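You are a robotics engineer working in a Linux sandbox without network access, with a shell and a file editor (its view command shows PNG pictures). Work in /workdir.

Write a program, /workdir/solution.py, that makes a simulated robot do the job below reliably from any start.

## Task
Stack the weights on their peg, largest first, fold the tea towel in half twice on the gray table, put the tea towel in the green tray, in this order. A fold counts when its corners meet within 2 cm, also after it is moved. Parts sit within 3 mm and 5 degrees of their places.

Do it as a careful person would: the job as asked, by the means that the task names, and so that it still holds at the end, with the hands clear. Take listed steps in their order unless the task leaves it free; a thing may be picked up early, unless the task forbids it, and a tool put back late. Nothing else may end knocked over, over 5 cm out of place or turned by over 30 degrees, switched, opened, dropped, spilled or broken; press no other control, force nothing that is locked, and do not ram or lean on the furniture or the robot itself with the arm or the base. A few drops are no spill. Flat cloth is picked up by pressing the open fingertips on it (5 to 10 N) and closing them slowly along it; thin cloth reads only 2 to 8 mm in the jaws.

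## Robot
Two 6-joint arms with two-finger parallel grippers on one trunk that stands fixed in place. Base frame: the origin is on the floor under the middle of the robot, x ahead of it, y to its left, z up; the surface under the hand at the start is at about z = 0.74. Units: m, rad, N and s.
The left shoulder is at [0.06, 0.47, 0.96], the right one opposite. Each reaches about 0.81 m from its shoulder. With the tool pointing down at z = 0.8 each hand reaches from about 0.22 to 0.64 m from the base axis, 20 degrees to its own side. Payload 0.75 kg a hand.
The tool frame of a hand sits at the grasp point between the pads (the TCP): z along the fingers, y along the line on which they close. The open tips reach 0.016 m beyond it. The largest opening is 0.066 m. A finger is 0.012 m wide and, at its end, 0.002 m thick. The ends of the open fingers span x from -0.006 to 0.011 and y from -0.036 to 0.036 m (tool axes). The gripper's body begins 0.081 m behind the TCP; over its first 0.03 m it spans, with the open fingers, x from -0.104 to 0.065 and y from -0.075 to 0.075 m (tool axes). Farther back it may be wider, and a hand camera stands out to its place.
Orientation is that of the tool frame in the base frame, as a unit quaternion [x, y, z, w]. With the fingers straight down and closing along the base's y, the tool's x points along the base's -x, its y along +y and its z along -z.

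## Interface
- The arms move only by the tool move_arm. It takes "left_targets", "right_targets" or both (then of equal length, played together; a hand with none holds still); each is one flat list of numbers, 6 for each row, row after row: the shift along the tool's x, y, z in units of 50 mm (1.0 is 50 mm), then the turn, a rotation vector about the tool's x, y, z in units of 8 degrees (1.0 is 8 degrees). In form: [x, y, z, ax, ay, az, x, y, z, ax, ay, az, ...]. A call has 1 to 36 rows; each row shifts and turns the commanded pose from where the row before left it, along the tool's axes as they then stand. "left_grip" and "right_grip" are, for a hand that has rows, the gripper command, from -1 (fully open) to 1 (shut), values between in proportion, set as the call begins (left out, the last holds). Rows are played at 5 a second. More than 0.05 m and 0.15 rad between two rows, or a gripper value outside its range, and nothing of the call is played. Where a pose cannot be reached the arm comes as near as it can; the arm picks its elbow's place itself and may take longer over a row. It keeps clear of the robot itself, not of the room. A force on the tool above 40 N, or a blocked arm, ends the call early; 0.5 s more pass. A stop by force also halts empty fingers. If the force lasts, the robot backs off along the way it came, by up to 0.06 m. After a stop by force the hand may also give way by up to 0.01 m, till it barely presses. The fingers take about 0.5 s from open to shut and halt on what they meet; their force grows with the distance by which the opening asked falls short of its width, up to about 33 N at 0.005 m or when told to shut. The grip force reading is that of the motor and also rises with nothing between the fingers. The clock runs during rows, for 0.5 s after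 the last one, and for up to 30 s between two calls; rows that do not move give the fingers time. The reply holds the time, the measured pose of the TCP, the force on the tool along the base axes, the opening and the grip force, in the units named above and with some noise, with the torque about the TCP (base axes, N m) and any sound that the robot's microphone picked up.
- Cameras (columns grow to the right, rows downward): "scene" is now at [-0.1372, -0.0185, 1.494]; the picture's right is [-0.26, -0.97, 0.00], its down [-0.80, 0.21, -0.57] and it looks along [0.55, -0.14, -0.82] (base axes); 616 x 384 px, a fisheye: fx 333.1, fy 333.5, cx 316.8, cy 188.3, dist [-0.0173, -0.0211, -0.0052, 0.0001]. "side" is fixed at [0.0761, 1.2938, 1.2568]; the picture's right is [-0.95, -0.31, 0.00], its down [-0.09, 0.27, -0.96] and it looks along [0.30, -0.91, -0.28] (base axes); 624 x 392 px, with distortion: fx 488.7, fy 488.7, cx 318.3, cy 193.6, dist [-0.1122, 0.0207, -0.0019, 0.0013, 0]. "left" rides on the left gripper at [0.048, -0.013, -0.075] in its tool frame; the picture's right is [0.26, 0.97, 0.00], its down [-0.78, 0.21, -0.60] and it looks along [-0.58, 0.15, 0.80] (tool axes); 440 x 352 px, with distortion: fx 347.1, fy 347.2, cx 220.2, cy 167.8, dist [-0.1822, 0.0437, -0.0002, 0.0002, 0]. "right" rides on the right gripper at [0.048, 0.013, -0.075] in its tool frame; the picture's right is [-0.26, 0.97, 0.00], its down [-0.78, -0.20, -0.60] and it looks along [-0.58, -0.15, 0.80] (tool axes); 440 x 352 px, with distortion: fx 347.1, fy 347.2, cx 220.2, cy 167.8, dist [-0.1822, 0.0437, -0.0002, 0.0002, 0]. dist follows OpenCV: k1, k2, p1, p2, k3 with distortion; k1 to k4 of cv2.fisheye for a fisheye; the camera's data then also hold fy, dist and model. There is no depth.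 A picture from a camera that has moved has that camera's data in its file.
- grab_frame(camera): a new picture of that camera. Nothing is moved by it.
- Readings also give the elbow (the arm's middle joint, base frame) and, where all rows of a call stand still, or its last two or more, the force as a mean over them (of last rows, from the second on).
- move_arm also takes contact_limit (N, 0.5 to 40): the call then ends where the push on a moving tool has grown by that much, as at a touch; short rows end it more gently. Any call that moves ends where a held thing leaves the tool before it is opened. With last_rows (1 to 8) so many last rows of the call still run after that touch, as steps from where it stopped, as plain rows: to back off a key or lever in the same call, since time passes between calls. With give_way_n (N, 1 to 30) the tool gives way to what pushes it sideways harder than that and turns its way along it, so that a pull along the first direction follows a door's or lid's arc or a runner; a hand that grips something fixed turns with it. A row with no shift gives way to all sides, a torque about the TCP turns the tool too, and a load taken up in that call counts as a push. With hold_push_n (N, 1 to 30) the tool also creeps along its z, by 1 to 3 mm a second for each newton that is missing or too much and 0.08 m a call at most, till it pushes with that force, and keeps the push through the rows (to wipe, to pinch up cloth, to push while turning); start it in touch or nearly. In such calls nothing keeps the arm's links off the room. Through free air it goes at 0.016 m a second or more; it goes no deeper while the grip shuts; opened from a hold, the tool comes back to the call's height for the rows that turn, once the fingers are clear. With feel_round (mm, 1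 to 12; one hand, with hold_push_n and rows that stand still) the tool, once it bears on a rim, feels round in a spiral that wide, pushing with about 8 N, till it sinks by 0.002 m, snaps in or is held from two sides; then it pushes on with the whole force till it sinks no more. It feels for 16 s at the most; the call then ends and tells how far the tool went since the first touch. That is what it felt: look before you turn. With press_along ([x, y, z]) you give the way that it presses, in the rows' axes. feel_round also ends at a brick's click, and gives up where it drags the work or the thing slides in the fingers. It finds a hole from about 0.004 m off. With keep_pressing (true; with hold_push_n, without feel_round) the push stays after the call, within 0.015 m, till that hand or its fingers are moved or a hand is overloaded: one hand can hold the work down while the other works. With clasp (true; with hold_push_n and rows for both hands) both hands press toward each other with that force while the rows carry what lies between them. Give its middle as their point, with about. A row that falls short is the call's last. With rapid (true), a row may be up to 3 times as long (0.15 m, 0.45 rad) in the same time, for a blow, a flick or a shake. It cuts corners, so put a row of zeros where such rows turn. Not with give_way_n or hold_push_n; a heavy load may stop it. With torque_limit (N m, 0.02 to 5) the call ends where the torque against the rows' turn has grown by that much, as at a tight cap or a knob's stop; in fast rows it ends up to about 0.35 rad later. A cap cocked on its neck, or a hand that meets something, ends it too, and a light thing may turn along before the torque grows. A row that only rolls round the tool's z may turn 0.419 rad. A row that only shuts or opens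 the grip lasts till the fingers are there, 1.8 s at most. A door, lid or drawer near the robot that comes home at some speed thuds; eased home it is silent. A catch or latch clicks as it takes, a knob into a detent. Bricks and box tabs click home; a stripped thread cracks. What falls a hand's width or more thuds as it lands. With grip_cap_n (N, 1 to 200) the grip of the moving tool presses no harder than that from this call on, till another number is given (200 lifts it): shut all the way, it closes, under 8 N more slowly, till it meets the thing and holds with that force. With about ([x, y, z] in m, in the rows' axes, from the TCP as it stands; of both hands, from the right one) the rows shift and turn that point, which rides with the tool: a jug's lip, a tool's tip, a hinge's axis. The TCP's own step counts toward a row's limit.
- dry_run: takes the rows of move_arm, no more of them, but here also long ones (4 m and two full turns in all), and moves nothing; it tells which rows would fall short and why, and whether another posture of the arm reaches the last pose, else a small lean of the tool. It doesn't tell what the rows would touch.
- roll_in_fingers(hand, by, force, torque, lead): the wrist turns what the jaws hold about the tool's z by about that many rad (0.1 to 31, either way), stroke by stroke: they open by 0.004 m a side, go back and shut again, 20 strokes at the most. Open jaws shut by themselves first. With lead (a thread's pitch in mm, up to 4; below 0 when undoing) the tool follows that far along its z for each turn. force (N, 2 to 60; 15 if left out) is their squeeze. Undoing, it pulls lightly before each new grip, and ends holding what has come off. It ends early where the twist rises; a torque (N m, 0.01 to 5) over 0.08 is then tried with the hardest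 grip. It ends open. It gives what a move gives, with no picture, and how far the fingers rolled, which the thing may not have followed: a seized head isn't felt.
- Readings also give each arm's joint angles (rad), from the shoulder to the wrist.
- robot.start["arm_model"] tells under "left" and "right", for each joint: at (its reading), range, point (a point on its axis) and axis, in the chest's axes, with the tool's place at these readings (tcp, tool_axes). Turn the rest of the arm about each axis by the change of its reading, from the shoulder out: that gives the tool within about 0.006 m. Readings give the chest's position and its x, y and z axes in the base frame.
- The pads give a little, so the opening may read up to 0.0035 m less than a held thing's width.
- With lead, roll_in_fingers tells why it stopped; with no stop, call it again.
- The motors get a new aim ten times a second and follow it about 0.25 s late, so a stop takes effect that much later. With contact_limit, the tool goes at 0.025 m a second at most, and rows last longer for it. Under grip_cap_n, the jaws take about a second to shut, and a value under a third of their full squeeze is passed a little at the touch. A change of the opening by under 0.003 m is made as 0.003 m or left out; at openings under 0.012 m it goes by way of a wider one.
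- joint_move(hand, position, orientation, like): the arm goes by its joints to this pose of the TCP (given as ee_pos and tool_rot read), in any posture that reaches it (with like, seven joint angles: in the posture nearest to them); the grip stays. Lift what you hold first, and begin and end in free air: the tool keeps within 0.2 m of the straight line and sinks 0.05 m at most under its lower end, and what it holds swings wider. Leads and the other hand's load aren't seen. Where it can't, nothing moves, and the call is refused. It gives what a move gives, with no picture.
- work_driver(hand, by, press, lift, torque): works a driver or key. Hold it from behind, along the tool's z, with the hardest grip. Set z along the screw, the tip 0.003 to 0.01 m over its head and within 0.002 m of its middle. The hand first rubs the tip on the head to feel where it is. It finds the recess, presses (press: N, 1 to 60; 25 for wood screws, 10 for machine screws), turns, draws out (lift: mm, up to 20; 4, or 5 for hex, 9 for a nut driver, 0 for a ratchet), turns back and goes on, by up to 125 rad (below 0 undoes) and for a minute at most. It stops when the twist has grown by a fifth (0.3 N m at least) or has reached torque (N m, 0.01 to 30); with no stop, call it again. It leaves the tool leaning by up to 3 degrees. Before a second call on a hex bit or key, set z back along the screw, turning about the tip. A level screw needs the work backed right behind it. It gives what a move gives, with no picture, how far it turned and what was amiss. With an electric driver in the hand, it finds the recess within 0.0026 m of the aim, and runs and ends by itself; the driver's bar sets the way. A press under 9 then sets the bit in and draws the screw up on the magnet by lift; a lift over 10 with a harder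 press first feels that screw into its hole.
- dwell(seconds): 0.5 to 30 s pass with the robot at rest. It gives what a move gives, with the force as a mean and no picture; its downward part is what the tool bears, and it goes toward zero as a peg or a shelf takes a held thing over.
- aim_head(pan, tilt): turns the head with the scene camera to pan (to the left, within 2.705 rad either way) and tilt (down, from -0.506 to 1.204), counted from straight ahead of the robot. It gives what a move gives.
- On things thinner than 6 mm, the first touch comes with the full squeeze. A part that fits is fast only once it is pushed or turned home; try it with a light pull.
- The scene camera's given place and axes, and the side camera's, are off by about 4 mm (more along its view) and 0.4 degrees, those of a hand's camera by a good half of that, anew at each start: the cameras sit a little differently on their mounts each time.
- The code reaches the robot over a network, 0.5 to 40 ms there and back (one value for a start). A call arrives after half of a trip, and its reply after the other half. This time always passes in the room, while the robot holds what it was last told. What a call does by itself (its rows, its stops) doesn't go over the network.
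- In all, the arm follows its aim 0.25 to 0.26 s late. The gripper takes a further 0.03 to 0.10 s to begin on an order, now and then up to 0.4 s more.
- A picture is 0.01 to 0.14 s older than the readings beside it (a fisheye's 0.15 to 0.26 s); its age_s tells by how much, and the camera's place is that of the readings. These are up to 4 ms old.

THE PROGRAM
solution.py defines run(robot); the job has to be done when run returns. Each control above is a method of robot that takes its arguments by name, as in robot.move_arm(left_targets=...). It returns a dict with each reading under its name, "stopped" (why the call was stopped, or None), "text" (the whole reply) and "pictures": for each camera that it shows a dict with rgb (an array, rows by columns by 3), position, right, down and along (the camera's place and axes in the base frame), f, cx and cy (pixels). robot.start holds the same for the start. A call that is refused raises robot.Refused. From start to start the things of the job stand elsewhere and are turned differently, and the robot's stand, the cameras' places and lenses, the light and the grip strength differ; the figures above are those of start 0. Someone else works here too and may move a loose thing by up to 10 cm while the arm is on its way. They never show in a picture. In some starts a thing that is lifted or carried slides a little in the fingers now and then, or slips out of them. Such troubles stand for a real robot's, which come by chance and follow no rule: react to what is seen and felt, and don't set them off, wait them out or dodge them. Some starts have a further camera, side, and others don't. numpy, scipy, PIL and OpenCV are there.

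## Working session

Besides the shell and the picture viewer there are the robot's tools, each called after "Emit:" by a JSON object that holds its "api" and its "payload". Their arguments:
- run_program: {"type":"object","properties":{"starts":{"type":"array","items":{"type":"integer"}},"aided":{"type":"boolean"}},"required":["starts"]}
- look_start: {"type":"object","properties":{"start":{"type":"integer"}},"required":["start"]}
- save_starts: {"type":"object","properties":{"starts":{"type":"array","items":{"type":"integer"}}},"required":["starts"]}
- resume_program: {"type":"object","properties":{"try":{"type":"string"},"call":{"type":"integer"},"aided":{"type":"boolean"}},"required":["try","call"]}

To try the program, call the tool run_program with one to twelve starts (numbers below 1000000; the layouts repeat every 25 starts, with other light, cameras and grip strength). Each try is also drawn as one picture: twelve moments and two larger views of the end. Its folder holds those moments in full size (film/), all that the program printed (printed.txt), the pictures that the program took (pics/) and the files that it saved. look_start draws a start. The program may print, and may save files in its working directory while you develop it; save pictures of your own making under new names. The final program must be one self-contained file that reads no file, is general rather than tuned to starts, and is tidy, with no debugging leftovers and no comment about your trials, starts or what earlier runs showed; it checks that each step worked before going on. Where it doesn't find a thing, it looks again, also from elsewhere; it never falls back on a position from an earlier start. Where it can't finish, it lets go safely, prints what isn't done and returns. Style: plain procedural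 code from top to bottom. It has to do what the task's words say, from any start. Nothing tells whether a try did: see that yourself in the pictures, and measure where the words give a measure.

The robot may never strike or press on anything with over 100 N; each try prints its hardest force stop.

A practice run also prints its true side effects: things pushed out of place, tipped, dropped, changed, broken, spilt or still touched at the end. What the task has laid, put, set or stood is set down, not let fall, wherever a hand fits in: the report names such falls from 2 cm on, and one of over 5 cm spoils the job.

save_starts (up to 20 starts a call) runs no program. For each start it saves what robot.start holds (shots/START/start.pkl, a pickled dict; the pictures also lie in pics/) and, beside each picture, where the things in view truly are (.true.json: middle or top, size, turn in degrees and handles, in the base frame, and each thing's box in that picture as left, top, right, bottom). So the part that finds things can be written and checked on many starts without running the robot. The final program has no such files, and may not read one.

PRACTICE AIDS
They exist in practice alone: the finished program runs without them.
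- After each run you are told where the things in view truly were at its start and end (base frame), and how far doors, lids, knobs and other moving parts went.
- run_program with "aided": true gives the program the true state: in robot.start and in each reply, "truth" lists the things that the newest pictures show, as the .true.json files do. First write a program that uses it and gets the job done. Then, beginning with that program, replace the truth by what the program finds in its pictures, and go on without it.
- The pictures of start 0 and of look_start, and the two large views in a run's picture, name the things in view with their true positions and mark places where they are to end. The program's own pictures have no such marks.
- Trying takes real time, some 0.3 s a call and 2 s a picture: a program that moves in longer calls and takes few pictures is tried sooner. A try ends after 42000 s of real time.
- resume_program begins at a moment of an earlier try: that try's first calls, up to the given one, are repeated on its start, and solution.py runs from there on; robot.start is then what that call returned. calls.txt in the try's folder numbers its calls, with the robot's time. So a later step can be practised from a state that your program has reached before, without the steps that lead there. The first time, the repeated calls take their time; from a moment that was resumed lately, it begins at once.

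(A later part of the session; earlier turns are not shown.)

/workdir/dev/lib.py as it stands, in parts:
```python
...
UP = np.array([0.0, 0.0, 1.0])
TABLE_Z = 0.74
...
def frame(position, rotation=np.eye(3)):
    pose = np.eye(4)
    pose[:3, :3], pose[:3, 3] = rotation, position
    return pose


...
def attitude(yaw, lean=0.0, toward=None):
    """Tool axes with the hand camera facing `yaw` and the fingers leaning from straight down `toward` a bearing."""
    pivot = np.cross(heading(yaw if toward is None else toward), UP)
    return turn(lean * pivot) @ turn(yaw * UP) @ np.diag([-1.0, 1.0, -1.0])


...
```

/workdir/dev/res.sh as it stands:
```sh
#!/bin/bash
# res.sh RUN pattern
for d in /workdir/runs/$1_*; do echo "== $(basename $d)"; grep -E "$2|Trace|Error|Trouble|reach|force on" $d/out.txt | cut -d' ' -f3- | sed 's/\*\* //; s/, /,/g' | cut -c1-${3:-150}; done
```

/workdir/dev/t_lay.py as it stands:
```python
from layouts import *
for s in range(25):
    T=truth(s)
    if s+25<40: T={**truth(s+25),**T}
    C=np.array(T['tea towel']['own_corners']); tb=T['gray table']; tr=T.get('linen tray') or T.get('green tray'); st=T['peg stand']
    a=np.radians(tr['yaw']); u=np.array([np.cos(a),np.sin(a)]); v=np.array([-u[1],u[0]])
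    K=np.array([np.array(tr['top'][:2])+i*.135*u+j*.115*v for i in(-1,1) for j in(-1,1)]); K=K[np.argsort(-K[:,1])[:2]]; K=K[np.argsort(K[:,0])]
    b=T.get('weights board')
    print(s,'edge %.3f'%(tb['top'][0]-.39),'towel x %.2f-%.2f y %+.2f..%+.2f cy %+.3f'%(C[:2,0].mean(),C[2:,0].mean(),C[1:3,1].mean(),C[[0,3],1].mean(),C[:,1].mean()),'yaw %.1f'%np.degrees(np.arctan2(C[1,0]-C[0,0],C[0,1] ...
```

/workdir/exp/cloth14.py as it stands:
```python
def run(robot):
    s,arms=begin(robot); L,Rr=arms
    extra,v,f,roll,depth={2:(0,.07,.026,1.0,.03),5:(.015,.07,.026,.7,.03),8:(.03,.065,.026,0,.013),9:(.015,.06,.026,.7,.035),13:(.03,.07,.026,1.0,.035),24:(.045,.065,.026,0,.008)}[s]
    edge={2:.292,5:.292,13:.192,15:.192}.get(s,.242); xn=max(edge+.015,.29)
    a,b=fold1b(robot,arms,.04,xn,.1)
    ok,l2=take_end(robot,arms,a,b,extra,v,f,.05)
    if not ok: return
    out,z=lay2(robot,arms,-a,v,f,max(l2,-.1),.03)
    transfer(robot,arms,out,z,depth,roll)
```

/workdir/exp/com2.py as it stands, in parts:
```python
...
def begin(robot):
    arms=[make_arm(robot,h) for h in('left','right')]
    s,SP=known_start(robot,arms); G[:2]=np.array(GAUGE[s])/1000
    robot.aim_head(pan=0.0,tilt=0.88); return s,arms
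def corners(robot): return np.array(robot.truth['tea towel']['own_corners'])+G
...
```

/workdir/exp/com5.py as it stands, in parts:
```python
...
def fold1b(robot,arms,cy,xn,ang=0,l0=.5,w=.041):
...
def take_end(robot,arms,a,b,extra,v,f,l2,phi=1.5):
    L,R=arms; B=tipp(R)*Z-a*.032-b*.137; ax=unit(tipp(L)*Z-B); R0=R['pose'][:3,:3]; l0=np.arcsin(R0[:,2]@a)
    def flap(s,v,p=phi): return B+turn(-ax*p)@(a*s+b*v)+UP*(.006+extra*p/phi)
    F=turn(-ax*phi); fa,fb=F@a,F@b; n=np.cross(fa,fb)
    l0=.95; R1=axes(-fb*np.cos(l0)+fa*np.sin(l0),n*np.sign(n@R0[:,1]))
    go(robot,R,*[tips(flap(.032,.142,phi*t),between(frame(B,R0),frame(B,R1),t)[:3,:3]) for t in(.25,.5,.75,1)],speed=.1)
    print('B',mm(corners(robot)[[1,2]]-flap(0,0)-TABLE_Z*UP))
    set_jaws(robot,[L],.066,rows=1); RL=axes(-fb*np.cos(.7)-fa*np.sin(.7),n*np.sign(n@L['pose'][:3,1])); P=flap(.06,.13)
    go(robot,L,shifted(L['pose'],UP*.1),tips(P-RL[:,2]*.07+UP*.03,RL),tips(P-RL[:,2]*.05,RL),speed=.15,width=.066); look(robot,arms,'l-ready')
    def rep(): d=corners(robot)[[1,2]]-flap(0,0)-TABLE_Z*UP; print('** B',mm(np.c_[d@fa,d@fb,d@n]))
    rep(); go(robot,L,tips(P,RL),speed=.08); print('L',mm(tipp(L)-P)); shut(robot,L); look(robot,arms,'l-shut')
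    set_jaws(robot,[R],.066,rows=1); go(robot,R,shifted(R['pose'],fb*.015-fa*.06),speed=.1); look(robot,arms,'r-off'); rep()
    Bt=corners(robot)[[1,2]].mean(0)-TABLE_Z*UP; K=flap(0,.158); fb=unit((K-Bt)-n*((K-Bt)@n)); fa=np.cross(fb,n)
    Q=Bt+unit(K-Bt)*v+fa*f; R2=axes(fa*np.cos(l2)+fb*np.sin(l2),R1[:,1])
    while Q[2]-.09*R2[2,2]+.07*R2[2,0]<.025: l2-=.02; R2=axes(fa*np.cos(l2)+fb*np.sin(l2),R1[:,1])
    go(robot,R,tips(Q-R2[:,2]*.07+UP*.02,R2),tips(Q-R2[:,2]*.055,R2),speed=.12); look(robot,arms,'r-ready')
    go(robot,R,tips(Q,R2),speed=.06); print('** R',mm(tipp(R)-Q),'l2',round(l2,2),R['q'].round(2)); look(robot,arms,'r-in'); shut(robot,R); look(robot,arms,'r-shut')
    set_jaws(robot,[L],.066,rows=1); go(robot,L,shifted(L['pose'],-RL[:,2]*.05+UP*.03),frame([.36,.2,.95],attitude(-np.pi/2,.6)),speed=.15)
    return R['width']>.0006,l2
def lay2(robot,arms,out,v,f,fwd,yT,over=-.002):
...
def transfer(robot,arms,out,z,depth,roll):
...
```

```bash
cd /workdir/dev; python3 t_lay.py; cat layouts.py
```

```text
0 edge 0.242 towel x 0.32-0.64 y -0.23..+0.21 cy -0.013 yaw 0.1 stand [0.59 0.28] 0 tray [ 0.49 -0.43] -11 [[0.4, -0.28], [0.63, -0.32]] board [0.44 0.34]
1 edge 0.242 towel x 0.31-0.63 y -0.17..+0.27 cy +0.050 yaw 0.3 stand [0.58 0.3 ] 0 tray [ 0.49 -0.33] -7 [[0.39, -0.19], [0.62, -0.21]] board [0.45 0.4 ]
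2 edge 0.292 towel x 0.40-0.71 y -0.24..+0.21 cy -0.015 yaw 0.1 stand [0.67 0.37] 11 tray [ 0.64 -0.42] -9 [[0.55, -0.27], [0.78, -0.31]] board [0.5  0.34]
3 edge 0.242 towel x 0.28-0.60 y -0.22..+0.22 cy -0.002 yaw 1.9 stand [0.63 0.34] 13 tray [ 0.57 -0.41] 12 [[0.43, -0.3], [0.65, -0.25]] board [0.47 0.34]
4 edge 0.242 towel x 0.32-0.64 y -0.29..+0.16 cy -0.065 yaw 0.6 stand [0.6  0.24] 0 tray [ 0.56 -0.48] 7 [[0.43, -0.36], [0.66, -0.33]] board [0.47 0.28]
5 edge 0.292 towel x 0.36-0.68 y -0.27..+0.17 cy -0.050 yaw 0.3 stand [0.64 0.27] 0 tray [ 0.6  -0.49] 6 [[0.47, -0.37], [0.7, -0.34]] board None
6 edge 0.242 towel x 0.31-0.63 y -0.17..+0.27 cy +0.051 yaw 0.4 stand [0.62 0.31] 10 tray [ 0.58 -0.36] -18 [[0.51, -0.19], [0.73, -0.26]] board [0.44 0.39]
7 edge 0.242 towel x 0.31-0.63 y -0.12..+0.32 cy +0.101 yaw 0.3 stand [0.61 0.4 ] 11 tray [ 0.49 -0.31] -19 [[0.43, -0.14], [0.65, -0.22]] board [0.45 0.44]
8 edge 0.242 towel x 0.31-0.63 y -0.17..+0.27 cy +0.050 yaw 0.3 stand [0.6  0.28] 8 tray [ 0.59 -0.37] 22 [[0.44, -0.29], [0.65, -0.21]] board [0.45 0.4 ]
9 edge 0.242 towel x 0.32-0.63 y -0.23..+0.21 cy -0.010 yaw 1.2 stand [0.32 0.41] 0 tray [ 0.59 -0.41] 24 [[0.43, -0.33], [0.64, -0.24]] board [0.45 0.34]
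10 edge 0.242 towel x 0.31-0.63 y -0.22..+0.22 cy +0.000 yaw 0.3 stand [0.62 0.24] 10 tray [ 0.61 -0.43] -12 [[0.53, -0.28], [0.75, -0.32]] board [0.45 0.34]
11 edge 0.192 towel x 0.26-0.58 y -0.17..+0.27 cy +0.051 yaw 0.4 stand [0.39 0.31] 0 tray [ 0.44 -0.37] 16 [[0.29, -0.27], [0.51, -0.21]] board [0.4 0.4]
12 edge 0.292 towel x 0.36-0.68 y -0.17..+0.27 cy +0.050 yaw 0.3 stand [0.65 0.34] 11 tray [ 0.62 -0.37] -13 [[0.53, -0.22], [0.76, -0.27]] board [0.48 0.39]
13 edge 0.192 towel x 0.26-0.58 y -0.32..+0.12 cy -0.099 yaw 0.4 stand [0.38 0.3 ] 0 tray [ 0.48 -0.54] 23 [[0.33, -0.46], [0.54, -0.37]] board [0.41 0.23]
14 edge 0.242 towel x 0.31-0.63 y -0.22..+0.22 cy +0.000 yaw 0.3 stand [0.63 0.26] 12 tray [ 0.61 -0.42] 25 [[0.44, -0.35], [0.65, -0.25]] board [0.47 0.35]
15 edge 0.192 towel x 0.26-0.58 y -0.22..+0.22 cy +0.000 yaw 0.3 stand [0.54 0.23] 9 tray [ 0.44 -0.4 ] -12 [[0.35, -0.25], [0.58, -0.3]] board [0.42 0.34]
16 edge 0.242 towel x 0.31-0.63 y -0.22..+0.22 cy +0.001 yaw 0.4 stand [0.62 0.34] 12 tray [ 0.6  -0.42] -3 [[0.49, -0.28], [0.72, -0.29]] board [0.45 0.34]
17 edge 0.242 towel x 0.34-0.66 y -0.23..+0.21 cy -0.012 yaw 1.2 stand [0.62 0.41] 10 tray [ 0.53 -0.41] -10 [[0.44, -0.26], [0.67, -0.3]] board [0.45 0.34]
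18 edge 0.242 towel x 0.31-0.63 y -0.22..+0.22 cy +0.001 yaw 0.4 stand [0.62 0.4 ] 12 tray [ 0.52 -0.4 ] 4 [[0.4, -0.27], [0.63, -0.26]] board [0.45 0.34]
19 edge 0.242 towel x 0.30-0.61 y -0.19..+0.26 cy +0.035 yaw 0.4 stand [0.6  0.33] 0 tray [ 0.51 -0.34] -2 [[0.4, -0.2], [0.63, -0.2]] board [0.47 0.39]
20 edge 0.242 towel x 0.34-0.66 y -0.22..+0.22 cy -0.001 yaw 1.7 stand [0.61 0.31] 12 tray [ 0.56 -0.44] -6 [[0.46, -0.3], [0.69, -0.32]] board [0.45 0.34]
21 edge 0.242 towel x 0.31-0.63 y -0.22..+0.22 cy +0.001 yaw 0.4 stand [0.59 0.29] 0 tray [ 0.51 -0.42] -3 [[0.4, -0.28], [0.63, -0.29]] board [0.46 0.34]
22 edge 0.292 towel x 0.36-0.68 y -0.17..+0.27 cy +0.050 yaw 0.3 stand [0.6  0.31] 0 tray [ 0.56 -0.39] -16 [[0.49, -0.23], [0.71, -0.29]] board [0.5 0.4]
23 edge 0.242 towel x 0.31-0.63 y -0.22..+0.22 cy +0.001 yaw 0.4 stand [0.55 0.24] 9 tray [ 0.56 -0.44] 25 [[0.4, -0.36], [0.61, -0.27]] board [0.45 0.34]
24 edge 0.242 towel x 0.31-0.62 y -0.34..+0.11 cy -0.117 yaw 0.1 stand [0.59 0.31] 0 tray [ 0.55 -0.55] 0 [[0.44, -0.42], [0.67, -0.42]] board [0.45 0.24]
import json,glob,numpy as np
def truth(s):
    T={}
    for f in glob.glob(f'/workdir/shots/{s}/pics/*.true.json'):
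        d=json.load(open(f)); d=d if isinstance(d,list) else d.get('things',d)
        for t in d: T[t['name']]=t
    return T
if __name__=='__main__':
    T=truth(0)
    for k,v in T.items(): print(k,{a:b for a,b in v.items() if a!='box'})
```

```bash
cd /workdir; python3 - <<'E'
s=open('exp/com5.py').read()
s=s.replace("Bt=corners(robot)[[1,2]].mean(0)-TABLE_Z*UP; K=","Bt=flap(0,0); K=")
s=s.replace("frame([.36,.2,.95],attitude(-np.pi/2,.6))","frame([.33,.27,.93],attitude(-np.pi/2,.1))")
open('exp/com5.py','w').write(s)
open('exp/cloth14.py','w').write('''def run(robot):
    s,arms=begin(robot); L,Rr=arms
    v,f,roll,depth=.07,.026,1.0,.03
    edge={2:.292,5:.292,13:.192,15:.192}.get(s,.242); xn=max(edge+.015,.29)
    a,b=fold1b(robot,arms,.04 if s!=7 else .07,xn,.1 if s not in(7,0,10) else 0)
    ok,l2=take_end(robot,arms,a,b,0,v,f,.05)
    if not ok: return
    out,z=lay2(robot,arms,-a,v,f,max(l2,-.1),.03)
    transfer(robot,arms,out,z,depth,roll)
''')
E
python3 dev/build.py exp/known.py exp/com2.py exp/com3.py exp/com4.py exp/com5.py exp/cloth14.py
```

```text
(no output)
```

Emit:
{"api": "run_program", "payload": {"starts": [0,2,5,7,8,9,10,13,15,24], "aided": true}}

```text
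start 0: the program ran to its end; ended at 98 s after 106 calls; force stops 1, the hardest at 40 N; side effects: none; picture: runs/023_start0/film.png
truly, at the start (base frame, m): peg stand middle [0.592, 0.283, 0.795], turned -162.0 degrees; blue pattern weight middle [0.38, 0.424, 0.756], turned 70.0 degrees; orange pattern weight middle [0.428, 0.293, 0.756], turned 91.0 degrees; purple pattern weight middle [0.285, 0.287, 0.754], turned -162.0 degrees; yellow pattern weight middle [0.531, 0.411, 0.756], turned -64.0 degrees; red pattern weight middle [0.619, 0.416, 0.747], turned -62.0 degrees; tea towel middle [0.482, -0.017, 0.741], its own corners [[0.321, 0.213, 0.741], [0.322, -0.23, 0.741], [0.637, -0.24, 0.742], [0.637, 0.203, 0.741]], 100% lying open; gray table top [0.632, -0.18, 0.74], turned 90.0 degrees; linen tray top [0.487, -0.432, 0.744], turned -101.0 degrees; weights board middle [0.442, 0.338, 0.744], turned 91.0 degrees
truly, at the end (base frame, m): peg stand middle [0.592, 0.283, 0.795], turned -162.0 degrees; blue pattern weight middle [0.38, 0.424, 0.756], turned 70.0 degrees; orange pattern weight middle [0.428, 0.293, 0.756], turned 91.0 degrees; purple pattern weight middle [0.285, 0.287, 0.754], turned -162.0 degrees; yellow pattern weight middle [0.531, 0.411, 0.756], turned -64.0 degrees; red pattern weight middle [0.619, 0.416, 0.747], turned -62.0 degrees; tea towel middle [0.364, -0.102, 0.747], its own corners [[0.291, 0.02, 0.741], [0.31, 0.022, 0.759], [0.374, -0.212, 0.759], [0.305, 0.032, 0.741]], 30% lying open; gray table top [0.632, -0.18, 0.74], turned 90.0 degrees; linen tray top [0.491, -0.44, 0.744], turned -101.0 degrees; weights board middle [0.442, 0.338, 0.744], turned 91.0 degrees; green tray middle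 [0.491, -0.44, 0.755], turned -101.0 degrees

start 2: the program ran to its end; ended at 89 s after 98 calls; force stops 0; side effects: none; picture: runs/023_start2/film.png
truly, at the start (base frame, m): peg stand middle [0.672, 0.369, 0.793], turned 82.0 degrees; blue pattern weight middle [0.34, 0.391, 0.753], turned 134.0 degrees; orange pattern weight middle [0.497, 0.255, 0.756], turned -150.0 degrees; purple pattern weight middle [0.423, 0.314, 0.756], turned -87.0 degrees; yellow pattern weight middle [0.49, 0.383, 0.756], turned 88.0 degrees; red pattern weight middle [0.546, 0.4, 0.756], turned 56.0 degrees; tea towel middle [0.557, -0.019, 0.741], its own corners [[0.396, 0.211, 0.741], [0.397, -0.232, 0.741], [0.712, -0.242, 0.742], [0.712, 0.201, 0.741]], 100% lying open; gray table top [0.682, -0.18, 0.74], turned 90.0 degrees; linen tray top [0.644, -0.425, 0.744], turned -99.0 degrees; weights board middle [0.503, 0.338, 0.744], turned 88.0 degrees
truly, at the end (base frame, m): peg stand middle [0.672, 0.369, 0.792], turned 81.0 degrees; blue pattern weight middle [0.34, 0.391, 0.753], turned 134.0 degrees; orange pattern weight middle [0.511, 0.256, 0.756], turned -149.0 degrees; purple pattern weight middle [0.423, 0.314, 0.756], turned -87.0 degrees; yellow pattern weight middle [0.49, 0.383, 0.756], turned 88.0 degrees; red pattern weight middle [0.546, 0.4, 0.756], turned 56.0 degrees; tea towel middle [0.397, -0.096, 0.747], its own corners [[0.305, 0.017, 0.741], [0.32, 0.015, 0.762], [0.434, -0.192, 0.76], [0.317, 0.025, 0.741]], 29% lying open; gray table top [0.682, -0.18, 0.74], turned 90.0 degrees; linen tray top [0.644, -0.425, 0.744], turned -99.0 degrees; weights board middle [0.503, 0.338, 0.744], turned 88.0 degrees; green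 tray middle [0.644, -0.425, 0.755], turned -99.0 degrees

start 5: the program ran to its end; ended at 94 s after 96 calls; force stops 0; side effects: none; picture: runs/023_start5/film.png
truly, at the start (base frame, m): peg stand middle [0.636, 0.272, 0.795], turned -80.0 degrees; blue pattern weight middle [0.335, 0.278, 0.753], turned -98.0 degrees; orange pattern weight middle [0.522, 0.19, 0.754], turned 65.0 degrees; purple pattern weight middle [0.47, 0.297, 0.756], turned 167.0 degrees; yellow pattern weight middle [0.568, 0.359, 0.756], turned -22.0 degrees; red pattern weight middle [0.376, 0.19, 0.752], turned -35.0 degrees; tea towel middle [0.521, -0.053, 0.741], its own corners [[0.359, 0.177, 0.741], [0.361, -0.267, 0.741], [0.677, -0.276, 0.742], [0.675, 0.167, 0.741]], 100% lying open; gray table top [0.682, -0.23, 0.74], turned 90.0 degrees; linen tray top [0.599, -0.489, 0.744], turned -84.0 degrees
truly, at the end (base frame, m): peg stand middle [0.636, 0.272, 0.795], turned -80.0 degrees; blue pattern weight middle [0.335, 0.278, 0.753], turned -98.0 degrees; orange pattern weight middle [0.522, 0.19, 0.753], turned 65.0 degrees; purple pattern weight middle [0.47, 0.297, 0.756], turned 167.0 degrees; yellow pattern weight middle [0.568, 0.359, 0.756], turned -22.0 degrees; red pattern weight middle [0.376, 0.19, 0.752], turned -35.0 degrees; tea towel middle [0.399, -0.095, 0.747], its own corners [[0.307, 0.013, 0.741], [0.326, 0.024, 0.758], [0.435, -0.2, 0.758], [0.322, 0.029, 0.741]], 29% lying open; gray table top [0.682, -0.23, 0.74], turned 90.0 degrees; linen tray top [0.599, -0.489, 0.744], turned -84.0 degrees; weights board middle [0.502, 0.295, 0.744], turned 90.0 degrees; green tray middle [0.599, -0.489, 0.755], turned -84.0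 degrees

start 7: the program ran to its end; ended at 96 s after 96 calls; force stops 0; side effects: none; picture: runs/023_start7/film.png
truly, at the start (base frame, m): peg stand middle [0.614, 0.397, 0.793], turned 98.0 degrees; blue pattern weight middle [0.425, 0.473, 0.756], turned -80.0 degrees; orange pattern weight middle [0.384, 0.398, 0.756], turned 10.0 degrees; purple pattern weight middle [0.352, 0.486, 0.756], turned -63.0 degrees; yellow pattern weight middle [0.485, 0.329, 0.752], turned 12.0 degrees; red pattern weight middle [0.546, 0.526, 0.756], turned 92.0 degrees; tea towel middle [0.471, 0.097, 0.741], its own corners [[0.309, 0.327, 0.741], [0.311, -0.116, 0.741], [0.627, -0.126, 0.742], [0.625, 0.318, 0.741]], 100% lying open; gray table top [0.632, -0.08, 0.74], turned 90.0 degrees; linen tray top [0.494, -0.308, 0.744], turned -109.0 degrees; weights board middle [0.446, 0.438, 0.744], turned 92.0 degrees
truly, at the end (base frame, m): peg stand middle [0.614, 0.397, 0.793], turned 99.0 degrees; blue pattern weight middle [0.425, 0.473, 0.756], turned -80.0 degrees; orange pattern weight middle [0.384, 0.398, 0.756], turned 10.0 degrees; purple pattern weight middle [0.352, 0.486, 0.756], turned -63.0 degrees; yellow pattern weight middle [0.483, 0.328, 0.752], turned 4.0 degrees; red pattern weight middle [0.546, 0.526, 0.756], turned 92.0 degrees; tea towel middle [0.368, -0.095, 0.749], its own corners [[0.292, 0.012, 0.741], [0.295, 0.007, 0.745], [0.285, 0.004, 0.748], [0.296, 0.0, 0.741]], 26% lying open; gray table top [0.632, -0.08, 0.74], turned 90.0 degrees; linen tray top [0.502, -0.308, 0.744], turned -110.0 degrees; green tray middle [0.502, -0.308, 0.755], turned -110.0 degrees; weights board middle [0.446, 0.438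, 0.744], turned 92.0 degrees

start 8: the program ran to its end; ended at 89 s after 98 calls; force stops 0; side effects: none; picture: runs/023_start8/film.png
truly, at the start (base frame, m): peg stand middle [0.597, 0.278, 0.792], turned -97.0 degrees; blue pattern weight middle [0.297, 0.421, 0.755], turned 11.0 degrees; orange pattern weight middle [0.418, 0.283, 0.753], turned -77.0 degrees; purple pattern weight middle [0.289, 0.319, 0.753], turned -33.0 degrees; yellow pattern weight middle [0.443, 0.368, 0.756], turned 48.0 degrees; red pattern weight middle [0.541, 0.384, 0.756], turned -114.0 degrees; tea towel middle [0.471, 0.047, 0.741], its own corners [[0.309, 0.277, 0.741], [0.311, -0.167, 0.741], [0.627, -0.176, 0.742], [0.625, 0.267, 0.741]], 100% lying open; gray table top [0.632, -0.13, 0.74], turned 90.0 degrees; linen tray top [0.594, -0.374, 0.744], turned -68.0 degrees; weights board middle [0.452, 0.395, 0.744], turned 90.0 degrees
truly, at the end (base frame, m): peg stand middle [0.588, 0.279, 0.792], turned -127.0 degrees; blue pattern weight middle [0.297, 0.421, 0.755], turned 11.0 degrees; orange pattern weight middle [0.418, 0.282, 0.752], turned -76.0 degrees; purple pattern weight middle [0.289, 0.319, 0.753], turned -33.0 degrees; yellow pattern weight middle [0.443, 0.368, 0.756], turned 48.0 degrees; red pattern weight middle [0.541, 0.384, 0.756], turned -114.0 degrees; tea towel middle [0.385, -0.093, 0.747], its own corners [[0.295, 0.02, 0.741], [0.309, 0.021, 0.758], [0.421, -0.193, 0.761], [0.304, 0.026, 0.741]], 29% lying open; gray table top [0.632, -0.13, 0.74], turned 90.0 degrees; linen tray top [0.596, -0.371, 0.744], turned -68.0 degrees; green tray middle [0.596, -0.371, 0.755], turned -68.0 degrees; weights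 board middle [0.452, 0.395, 0.744], turned 90.0 degrees

start 9: the program ran to its end; ended at 88 s after 98 calls; force stops 0; side effects: none; picture: runs/023_start9/film.png
truly, at the start (base frame, m): peg stand middle [0.317, 0.406, 0.795], turned -172.0 degrees; blue pattern weight middle [0.456, 0.31, 0.756], turned -177.0 degrees; orange pattern weight middle [0.614, 0.393, 0.753], turned 12.0 degrees; purple pattern weight middle [0.338, 0.278, 0.756], turned -174.0 degrees; yellow pattern weight middle [0.613, 0.316, 0.753], turned -90.0 degrees; red pattern weight middle [0.427, 0.252, 0.756], turned -97.0 degrees; tea towel middle [0.479, -0.013, 0.741], its own corners [[0.314, 0.214, 0.741], [0.323, -0.229, 0.741], [0.638, -0.233, 0.742], [0.63, 0.209, 0.741]], 100% lying open; gray table top [0.632, -0.18, 0.74], turned 90.0 degrees; linen tray top [0.591, -0.407, 0.744], turned -66.0 degrees; weights board middle [0.452, 0.345, 0.744], turned 90.0 degrees
truly, at the end (base frame, m): peg stand middle [0.317, 0.406, 0.795], turned -172.0 degrees; blue pattern weight middle [0.456, 0.31, 0.756], turned -177.0 degrees; orange pattern weight middle [0.614, 0.393, 0.753], turned 12.0 degrees; purple pattern weight middle [0.338, 0.278, 0.756], turned -174.0 degrees; yellow pattern weight middle [0.613, 0.316, 0.753], turned -90.0 degrees; red pattern weight middle [0.409, 0.245, 0.754], turned -100.0 degrees; tea towel middle [0.399, -0.102, 0.747], its own corners [[0.315, 0.011, 0.741], [0.326, 0.019, 0.753], [0.431, -0.21, 0.754], [0.325, 0.024, 0.741]], 29% lying open; gray table top [0.632, -0.18, 0.74], turned 90.0 degrees; linen tray top [0.589, -0.401, 0.744], turned -67.0 degrees; weights board middle [0.452, 0.345, 0.744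], turned 90.0 degrees; green tray middle [0.589, -0.401, 0.755], turned -67.0 degrees

start 10: the program ran to its end; ended at 83 s after 94 calls; force stops 0; side effects: none; picture: runs/023_start10/film.png
truly, at the start (base frame, m): peg stand middle [0.617, 0.24, 0.792], turned -57.0 degrees; blue pattern weight middle [0.453, 0.34, 0.756], turned 21.0 degrees; orange pattern weight middle [0.442, 0.24, 0.754], turned 91.0 degrees; purple pattern weight middle [0.294, 0.302, 0.754], turned 67.0 degrees; yellow pattern weight middle [0.615, 0.379, 0.752], turned -8.0 degrees; red pattern weight middle [0.538, 0.448, 0.753], turned -175.0 degrees; tea towel middle [0.471, -0.003, 0.741], its own corners [[0.309, 0.227, 0.741], [0.311, -0.217, 0.741], [0.627, -0.226, 0.742], [0.625, 0.217, 0.741]], 100% lying open; gray table top [0.632, -0.18, 0.74], turned 90.0 degrees; linen tray top [0.613, -0.431, 0.744], turned -102.0 degrees
truly, at the end (base frame, m): peg stand middle [0.615, 0.238, 0.792], turned -58.0 degrees; blue pattern weight middle [0.453, 0.34, 0.756], turned 21.0 degrees; orange pattern weight middle [0.442, 0.24, 0.754], turned 91.0 degrees; purple pattern weight middle [0.294, 0.302, 0.754], turned 67.0 degrees; yellow pattern weight middle [0.615, 0.379, 0.752], turned -8.0 degrees; red pattern weight middle [0.538, 0.448, 0.753], turned -175.0 degrees; tea towel middle [0.388, -0.101, 0.747], its own corners [[0.293, 0.01, 0.741], [0.331, 0.022, 0.759], [0.411, -0.193, 0.761], [0.342, 0.04, 0.741]], 30% lying open; gray table top [0.632, -0.18, 0.74], turned 90.0 degrees; linen tray top [0.613, -0.431, 0.744], turned -102.0 degrees; weights board middle [0.451, 0.343, 0.744], turned 92.0 degrees; green tray middle [0.613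, -0.431, 0.755], turned -102.0 degrees

start 13: the program ran to its end; ended at 106 s after 119 calls; force stops 0; side effects: none; picture: runs/023_start13/film.png
truly, at the start (base frame, m): peg stand middle [0.38, 0.297, 0.795], turned -177.0 degrees; blue pattern weight middle [0.484, 0.282, 0.756], turned -167.0 degrees; orange pattern weight middle [0.391, 0.135, 0.755], turned 71.0 degrees; purple pattern weight middle [0.299, 0.328, 0.756], turned 85.0 degrees; yellow pattern weight middle [0.292, 0.262, 0.756], turned -17.0 degrees; red pattern weight middle [0.565, 0.159, 0.754], turned -138.0 degrees; tea towel middle [0.421, -0.103, 0.741], its own corners [[0.259, 0.127, 0.741], [0.262, -0.316, 0.741], [0.577, -0.326, 0.742], [0.575, 0.118, 0.741]], 100% lying open; gray table top [0.582, -0.28, 0.74], turned 90.0 degrees; linen tray top [0.484, -0.544, 0.744], turned -67.0 degrees; weights board middle [0.413, 0.234, 0.744], turned 87.0 degrees
truly, at the end (base frame, m): peg stand middle [0.382, 0.299, 0.795], turned 180.0 degrees; blue pattern weight middle [0.484, 0.282, 0.756], turned -167.0 degrees; orange pattern weight middle [0.391, 0.135, 0.755], turned 71.0 degrees; purple pattern weight middle [0.299, 0.328, 0.756], turned 85.0 degrees; yellow pattern weight middle [0.292, 0.262, 0.756], turned -17.0 degrees; red pattern weight middle [0.565, 0.159, 0.754], turned -138.0 degrees; tea towel middle [0.499, -0.56, 0.748], its own corners [[0.392, -0.48, 0.746], [0.396, -0.488, 0.749], [0.389, -0.492, 0.75], [0.403, -0.483, 0.745]], 26% lying open; gray table top [0.582, -0.28, 0.74], turned 90.0 degrees; linen tray top [0.484, -0.544, 0.744], turned -67.0 degrees; green tray middle [0.484, -0.544, 0.755], turned -67.0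 degrees; weights board middle [0.413, 0.234, 0.744], turned 87.0 degrees

start 15: the program ran to its end; ended at 55 s after 58 calls; force stops 0; side effects: none; picture: runs/023_start15/film.png
truly, at the start (base frame, m): peg stand middle [0.54, 0.232, 0.793], turned 91.0 degrees; blue pattern weight middle [0.32, 0.391, 0.756], turned 89.0 degrees; orange pattern weight middle [0.369, 0.316, 0.756], turned 165.0 degrees; purple pattern weight middle [0.29, 0.321, 0.756], turned 108.0 degrees; yellow pattern weight middle [0.407, 0.428, 0.756], turned -141.0 degrees; red pattern weight middle [0.301, 0.257, 0.756], turned 171.0 degrees; tea towel middle [0.421, -0.003, 0.741], its own corners [[0.259, 0.227, 0.741], [0.261, -0.217, 0.741], [0.577, -0.226, 0.742], [0.575, 0.217, 0.741]], 100% lying open; gray table top [0.582, -0.18, 0.74], turned 90.0 degrees; linen tray top [0.437, -0.404, 0.744], turned -102.0 degrees; weights board middle [0.419, 0.344, 0.744], turned 89.0 degrees
truly, at the end (base frame, m): peg stand middle [0.54, 0.231, 0.793], turned 91.0 degrees; blue pattern weight middle [0.32, 0.391, 0.756], turned 89.0 degrees; orange pattern weight middle [0.369, 0.316, 0.756], turned 165.0 degrees; purple pattern weight middle [0.29, 0.321, 0.756], turned 108.0 degrees; yellow pattern weight middle [0.407, 0.428, 0.756], turned -141.0 degrees; red pattern weight middle [0.301, 0.257, 0.756], turned 171.0 degrees; tea towel middle [0.385, -0.034, 0.747], its own corners [[0.269, 0.184, 0.741], [0.377, -0.221, 0.741], [0.384, -0.177, 0.741], [0.552, 0.067, 0.741]], 56% lying open; gray table top [0.582, -0.18, 0.74], turned 90.0 degrees; linen tray top [0.437, -0.404, 0.744], turned -102.0 degrees; weights board middle [0.419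, 0.344, 0.744], turned 89.0 degrees; green tray middle [0.437, -0.404, 0.755], turned -102.0 degrees

start 24: the program ran to its end; ended at 109 s after 116 calls; force stops 0; side effects: none; picture: runs/023_start24/film.png
truly, at the start (base frame, m): peg stand middle [0.591, 0.307, 0.795], turned 87.0 degrees; blue pattern weight middle [0.301, 0.292, 0.756], turned 16.0 degrees; orange pattern weight middle [0.465, 0.177, 0.756], turned 170.0 degrees; purple pattern weight middle [0.366, 0.218, 0.756], turned 107.0 degrees; yellow pattern weight middle [0.292, 0.181, 0.755], turned -12.0 degrees; red pattern weight middle [0.578, 0.192, 0.756], turned 101.0 degrees; tea towel middle [0.466, -0.12, 0.741], its own corners [[0.305, 0.11, 0.741], [0.306, -0.333, 0.741], [0.622, -0.343, 0.742], [0.62, 0.1, 0.741]], 100% lying open; gray table top [0.632, -0.28, 0.74], turned 90.0 degrees; linen tray top [0.553, -0.553, 0.744], turned -90.0 degrees; weights board middle [0.447, 0.244, 0.744], turned 89.0 degrees
truly, at the end (base frame, m): peg stand middle [0.591, 0.307, 0.795], turned 87.0 degrees; blue pattern weight middle [0.301, 0.292, 0.756], turned 16.0 degrees; orange pattern weight middle [0.466, 0.177, 0.756], turned 170.0 degrees; purple pattern weight middle [0.366, 0.218, 0.756], turned 107.0 degrees; yellow pattern weight middle [0.292, 0.181, 0.754], turned -12.0 degrees; red pattern weight middle [0.578, 0.192, 0.756], turned 101.0 degrees; tea towel middle [0.555, -0.578, 0.749], its own corners [[0.489, -0.464, 0.746], [0.489, -0.467, 0.749], [0.479, -0.471, 0.751], [0.494, -0.473, 0.745]], 26% lying open; gray table top [0.632, -0.28, 0.74], turned 90.0 degrees; linen tray top [0.553, -0.553, 0.744], turned -90.0 degrees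; green tray middle [0.553, -0.553, 0.755], turned -90.0 degrees; weights board middle [0.447, 0.244, 0.744], turned 89.0 degrees
```

```bash
cd /workdir; dev/res.sh 023 '\*\* (B|R|r-shut|fold1|fold2|tray)' 130; cd dev; python3 tags.py 023 2,5,9,13 'r-ready|r-in' right,scene 4 0.75
```

```text
== 023_start0
fold1 pairs [[-2,12,1],[-1,14,1]] e [3,438,14] spread 451 at [292,38] 0.764 0.51 [1.9,2.2]
B [[3,11,14],[-6,7,25]]
B [[3,5,13],[-8,2,22]]
R [1,0,0] l2 0.01 [ 0.63  0.61  2.47  2.53  1.2  -2.99]
r-shut pairs [[-3,13,1],[-6,14,1]] e [-16,438,5] spread 451 at [302,36] 0.879 0.36 [2.2,1.9]
fold2 pairs [[-14,-12,0],[-64,234,0]] e [-44,121,-18] spread 254 at [322,-37] 0.781 0.3 [65.9,65.9]
   [call 80 stopped: stopped in row 2 (right hand): the force on the tool passed its limit at 40 N (the readings are from after th
   [call 93 stopped: stopped in row 3 (right hand): the force on the tool changed by as much as was asked; the commanded pose now 
   [call 95 stopped: stopped in row 3 (right hand): the force on the tool changed by as much as was asked; the commanded pose now 
   [call 97 stopped: stopped in row 3 (right hand): the force on the tool changed by as much as was asked; the commanded pose now 
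== 023_start10
fold1 pairs [[-25,16,-2],[-4,10,1]] e [34,437,10] spread 450 at [305,45] 0.776 0.5 [2.0,2.2]
B [[6,9,3],[-2,5,10]]
B [[7,6,3],[-3,2,8]]
R [1,1,1] l2 0.01 [ 0.65  0.6   2.47  2.51  1.15 -3.01]
r-shut pairs [[-28,13,-1],[-12,10,5]] e [13,436,7] spread 447 at [310,40] 0.879 0.32 [2.0,1.8]
fold2 pairs [[-49,-30,0],[-80,215,-2]] e [-53,110,-19] spread 244 at [338,-31] 0.782 0.3 [65.9,66.1]
== 023_start13
fold1 pairs [[-8,11,15],[-3,11,1]] e [-21,435,16] spread 447 at [320,47] 0.787 0.5 [2.1,1.8]
B [[10,3,0],[2,-4,3]]
B [[10,1,-1],[2,-5,1]]
R [2,1,1] l2 0.01 [ 0.56  0.6   2.33  2.21  1.05 -2.95]
r-shut pairs [[-8,10,15],[1,11,2]] e [-24,434,16] spread 446 at [323,46] 0.872 0.37 [1.8,2.6]
fold2 pairs [[-14,6,0],[9,3,0]] e [12,3,-2] spread 23 at [319,3] 0.766 0.27 [66.0,65.5]
tray pairs [[-11,3,1],[7,4,-1]] e [5,9,-4] spread 17 at [395,-487] 0.768 0.26 [66.0,29.9]
== 023_start15
fold1 pairs [[-283,116,0],[15,-14,0]] e [53,334,0] spread 410 at [384,-45] 0.784 0.55 [0.0,2.3]
B [[12,18,68],[13,9,55]]
B [[12,14,67],[14,6,54]]
R [1,-1,1] l2 0.01 [ 0.5   0.62  2.32  2.26  1.1  -2.93]
r-shut pairs [[-283,117,0],[14,-2,7]] e [14,296,-6] spread 381 at [404,-26] 0.883 0.51 [2.1,0.0]
== 023_start2
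fold1 pairs [[-5,14,-1],[-4,11,1]] e [-40,440,0] spread 454 at [329,46] 0.766 0.51 [1.9,1.9]
B [[-2,11,2],[-12,5,11]]
B [[-1,5,7],[-12,3,13]]
R [-1,0,1] l2 0.01 [ 0.51  0.62  2.28  2.16  1.06 -2.81]
r-shut pairs [[-5,13,0],[-12,12,-1]] e [-66,432,-10] spread 451 at [329,37] 0.887 0.34 [1.9,1.6]
fold2 pairs [[-12,-8,0],[-114,207,2]] e [-66,110,-20] spread 247 at [342,-34] 0.783 0.29 [65.9,65.9]
== 023_start24
fold1 pairs [[-6,13,-1],[-6,11,1]] e [-43,428,8] spread 443 at [311,38] 0.773 0.51 [2.0,2.0]
B [[2,10,8],[-8,7,20]]
B [[0,7,8],[-11,4,16]]
R [1,1,1] l2 0.01 [ 0.5   0.62  2.31  2.3   1.13 -2.93]
r-shut pairs [[-6,13,-4],[-2,14,1]] e [-56,422,-2] spread 439 at [314,33] 0.882 0.33 [2.5,2.0]
fold2 pairs [[-5,12,0],[6,-1,-2]] e [-2,-16,-2] spread 23 at [312,-5] 0.767 0.28 [66.0,66.0]
tray pairs [[-5,9,1],[10,4,-2]] e [8,0,-4] spread 16 at [487,-471] 0.783 0.26 [66.0,29.7]
== 023_start5
fold1 pairs [[-8,13,-2],[-5,13,1]] e [-33,437,14] spread 452 at [333,43] 0.768 0.5 [2.0,2.0]
B [[0,12,-2],[-9,8,16]]
B [[1,7,3],[-11,4,14]]
R [0,1,1] l2 0.01 [ 0.5   0.65  2.25  2.17  1.16 -2.84]
r-shut pairs [[-9,13,3],[-14,14,2]] e [-47,434,-4] spread 451 at [338,38] 0.886 0.33 [2.2,2.0]
fold2 pairs [[-15,-16,0],[-109,224,0]] e [-66,109,-17] spread 256 at [357,-37] 0.785 0.29 [66.0,66.0]
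== 023_start7
fold1 pairs [[-3,14,0],[-4,12,1]] e [10,441,-1] spread 454 at [291,72] 0.766 0.5 [1.9,2.2]
B [[2,5,1],[-8,3,8]]
B [[4,1,1],[-5,-6,11]]
R [0,0,0] l2 0.01 [ 0.76  0.62  2.42  2.51  1.16 -2.95]
r-shut pairs [[-2,13,0],[-2,13,3]] e [4,440,-5] spread 453 at [296,69] 0.871 0.34 [2.2,2.8]
fold2 pairs [[-4,12,0],[10,3,-3]] e [4,0,-6] spread 14 at [293,6] 0.8 0.25 [66.0,65.7]
== 023_start8
fold1 pairs [[-2,13,0],[-3,14,1]] e [-45,440,-1] spread 455 at [310,46] 0.768 0.51 [2.1,2.1]
B [[1,10,1],[-9,5,11]]
B [[2,4,4],[-8,1,13]]
R [0,0,0] l2 0.01 [ 0.52  0.62  2.32  2.25  1.11 -2.92]
r-shut pairs [[-2,13,0],[-8,13,-4]] e [-53,437,-9] spread 454 at [315,43] 0.882 0.35 [1.8,1.5]
fold2 pairs [[-9,-6,0],[-112,214,-3]] e [-66,109,-19] spread 249 at [334,-32] 0.788 0.29 [65.7,66.0]
== 023_start9
fold1 pairs [[-1,12,7],[-3,12,1]] e [-34,437,16] spread 451 at [311,43] 0.781 0.51 [2.0,2.2]
B [[0,8,6],[-11,5,12]]
B [[-2,3,6],[-12,1,11]]
R [-1,2,0] l2 0.01 [ 0.53  0.67  2.26  2.2   1.19 -2.82]
r-shut pairs [[-2,11,7],[-7,12,-2]] e [-52,433,6] spread 449 at [320,38] 0.876 0.36 [2.2,1.6]
fold2 pairs [[-10,-13,0],[-105,229,-1]] e [-58,113,-13] spread 257 at [349,-43] 0.789 0.29 [65.6,66.0]
16
```

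View /workdir/view/a.png

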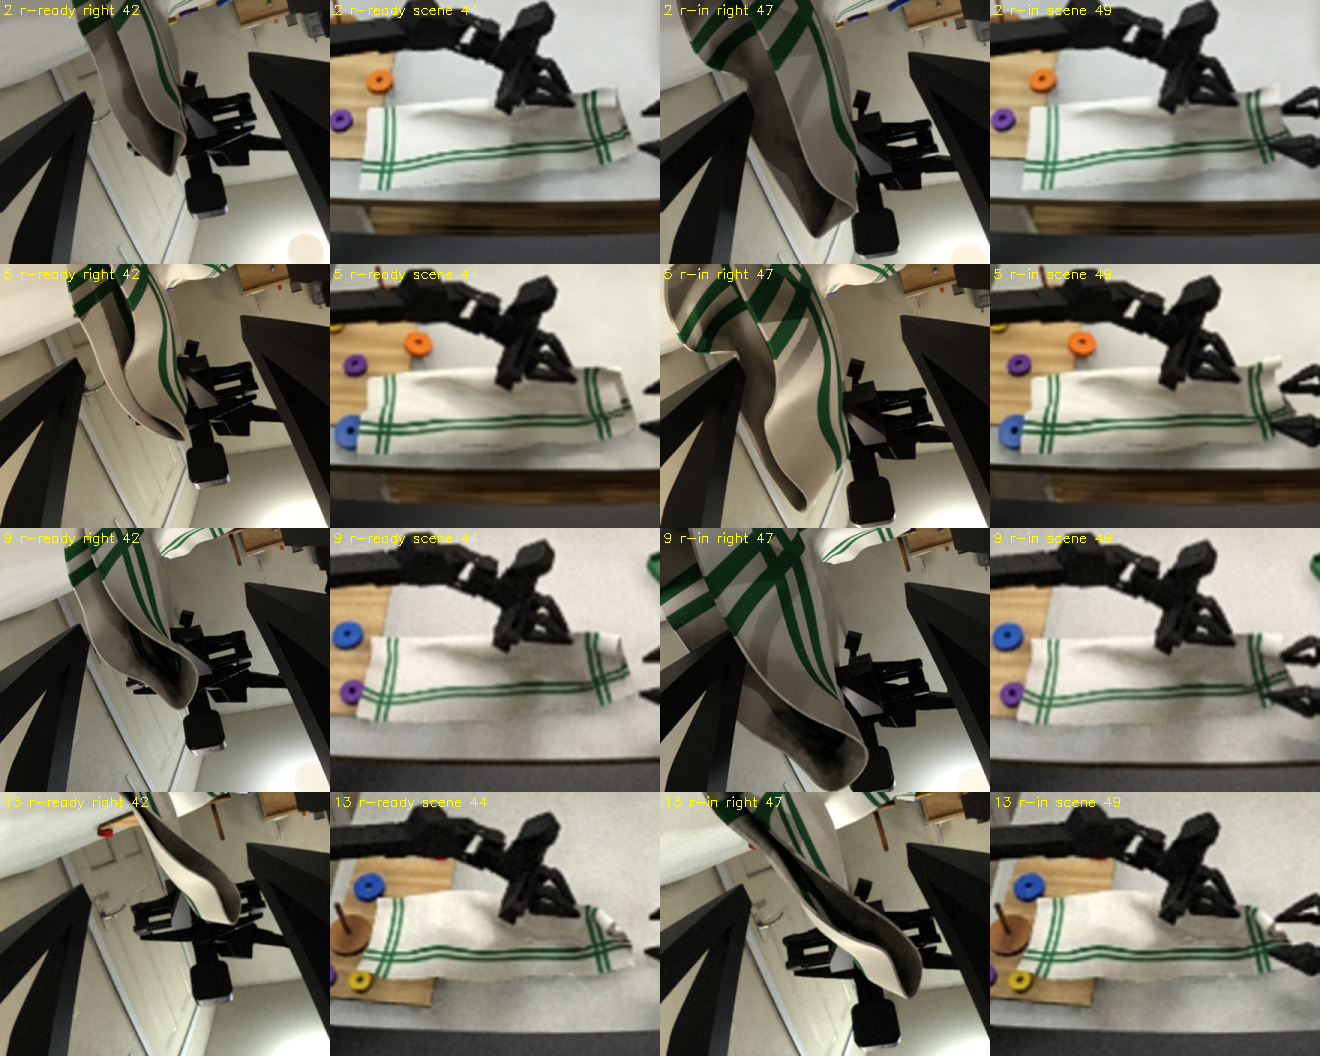

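```bash
cd /workdir; grep -hE '\*\* (half|down|fold2|t-shut|tray)|P \[' runs/023_start{7,13,24}/out.txt | cut -c1-150; cd dev; python3 tags.py 023 7,13,24 'half|down|fold2' right,left,scene 6 0.62
```

```text
[67 73s] ** half pairs [[-4, 13, 0], [7, 12, -7]] e [-7, 122, -103] spread 172 at [299, -58] 0.862 0.27 [66.0, 2.5]
[68 76s] P [366, -19, 0]
[72 76s] ** down pairs [[-4, 13, 0], [12, 11, -6]] e [4, 15, -29] spread 43 at [293, -1] 0.799 0.25 [66.0, 2.5]
[78 79s] ** fold2 pairs [[-4, 12, 0], [10, 3, -3]] e [4, 0, -6] spread 14 at [293, 6] 0.8 0.25 [66.0, 65.7]
[96 96s] ** t-shut pairs [[-4, 12, 0], [10, 3, -3]] e [4, 0, -6] spread 14 at [293, 6] 0.797 0.26 [0.0]
[67 66s] ** half pairs [[-14, 6, 0], [41, 24, -31]] e [-22, 62, -72] spread 117 at [336, -30] 0.857 0.28 [66.0, 2.6]
[68 69s] P [398, -12, 0]
[72 69s] ** down pairs [[-14, 6, 0], [10, 3, -3]] e [8, 8, -23] spread 32 at [321, 0] 0.784 0.26 [66.0, 2.6]
[78 72s] ** fold2 pairs [[-14, 6, 0], [9, 3, 0]] e [12, 3, -2] spread 23 at [319, 3] 0.766 0.27 [66.0, 65.5]
[99 90s] ** t-shut pairs [[-14, 7, 0], [9, 2, 0]] e [11, 3, -2] spread 22 at [318, 15] 0.783 0.26 [3.1]
[119 106s] ** tray pairs [[-11, 3, 1], [7, 4, -1]] e [5, 9, -4] spread 17 at [395, -487] 0.768 0.26 [66.0, 29.9]
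[66 71s] ** half pairs [[-5, 12, 0], [6, 4, -13]] e [-10, 81, -110] spread 147 at [316, -55] 0.866 0.27 [66.0, 2.0]
[67 74s] P [384, -31, 0]
[71 74s] ** down pairs [[-5, 12, 0], [7, 4, -16]] e [-4, 0, -37] spread 46 at [314, -13] 0.793 0.26 [66.0, 2.2]
[77 77s] ** fold2 pairs [[-5, 12, 0], [6, -1, -2]] e [-2, -16, -2] spread 23 at [312, -5] 0.767 0.28 [66.0, 66.0]
[96 94s] ** t-shut pairs [[-6, 12, 0], [6, -1, -2]] e [-1, -16, -2] spread 23 at [310, 8] 0.812 0.25 [3.7]
[116 109s] ** tray pairs [[-5, 9, 1], [10, 4, -2]] e [8, 0, -4] spread 16 at [487, -471] 0.783 0.26 [66.0, 29.7]
27
```

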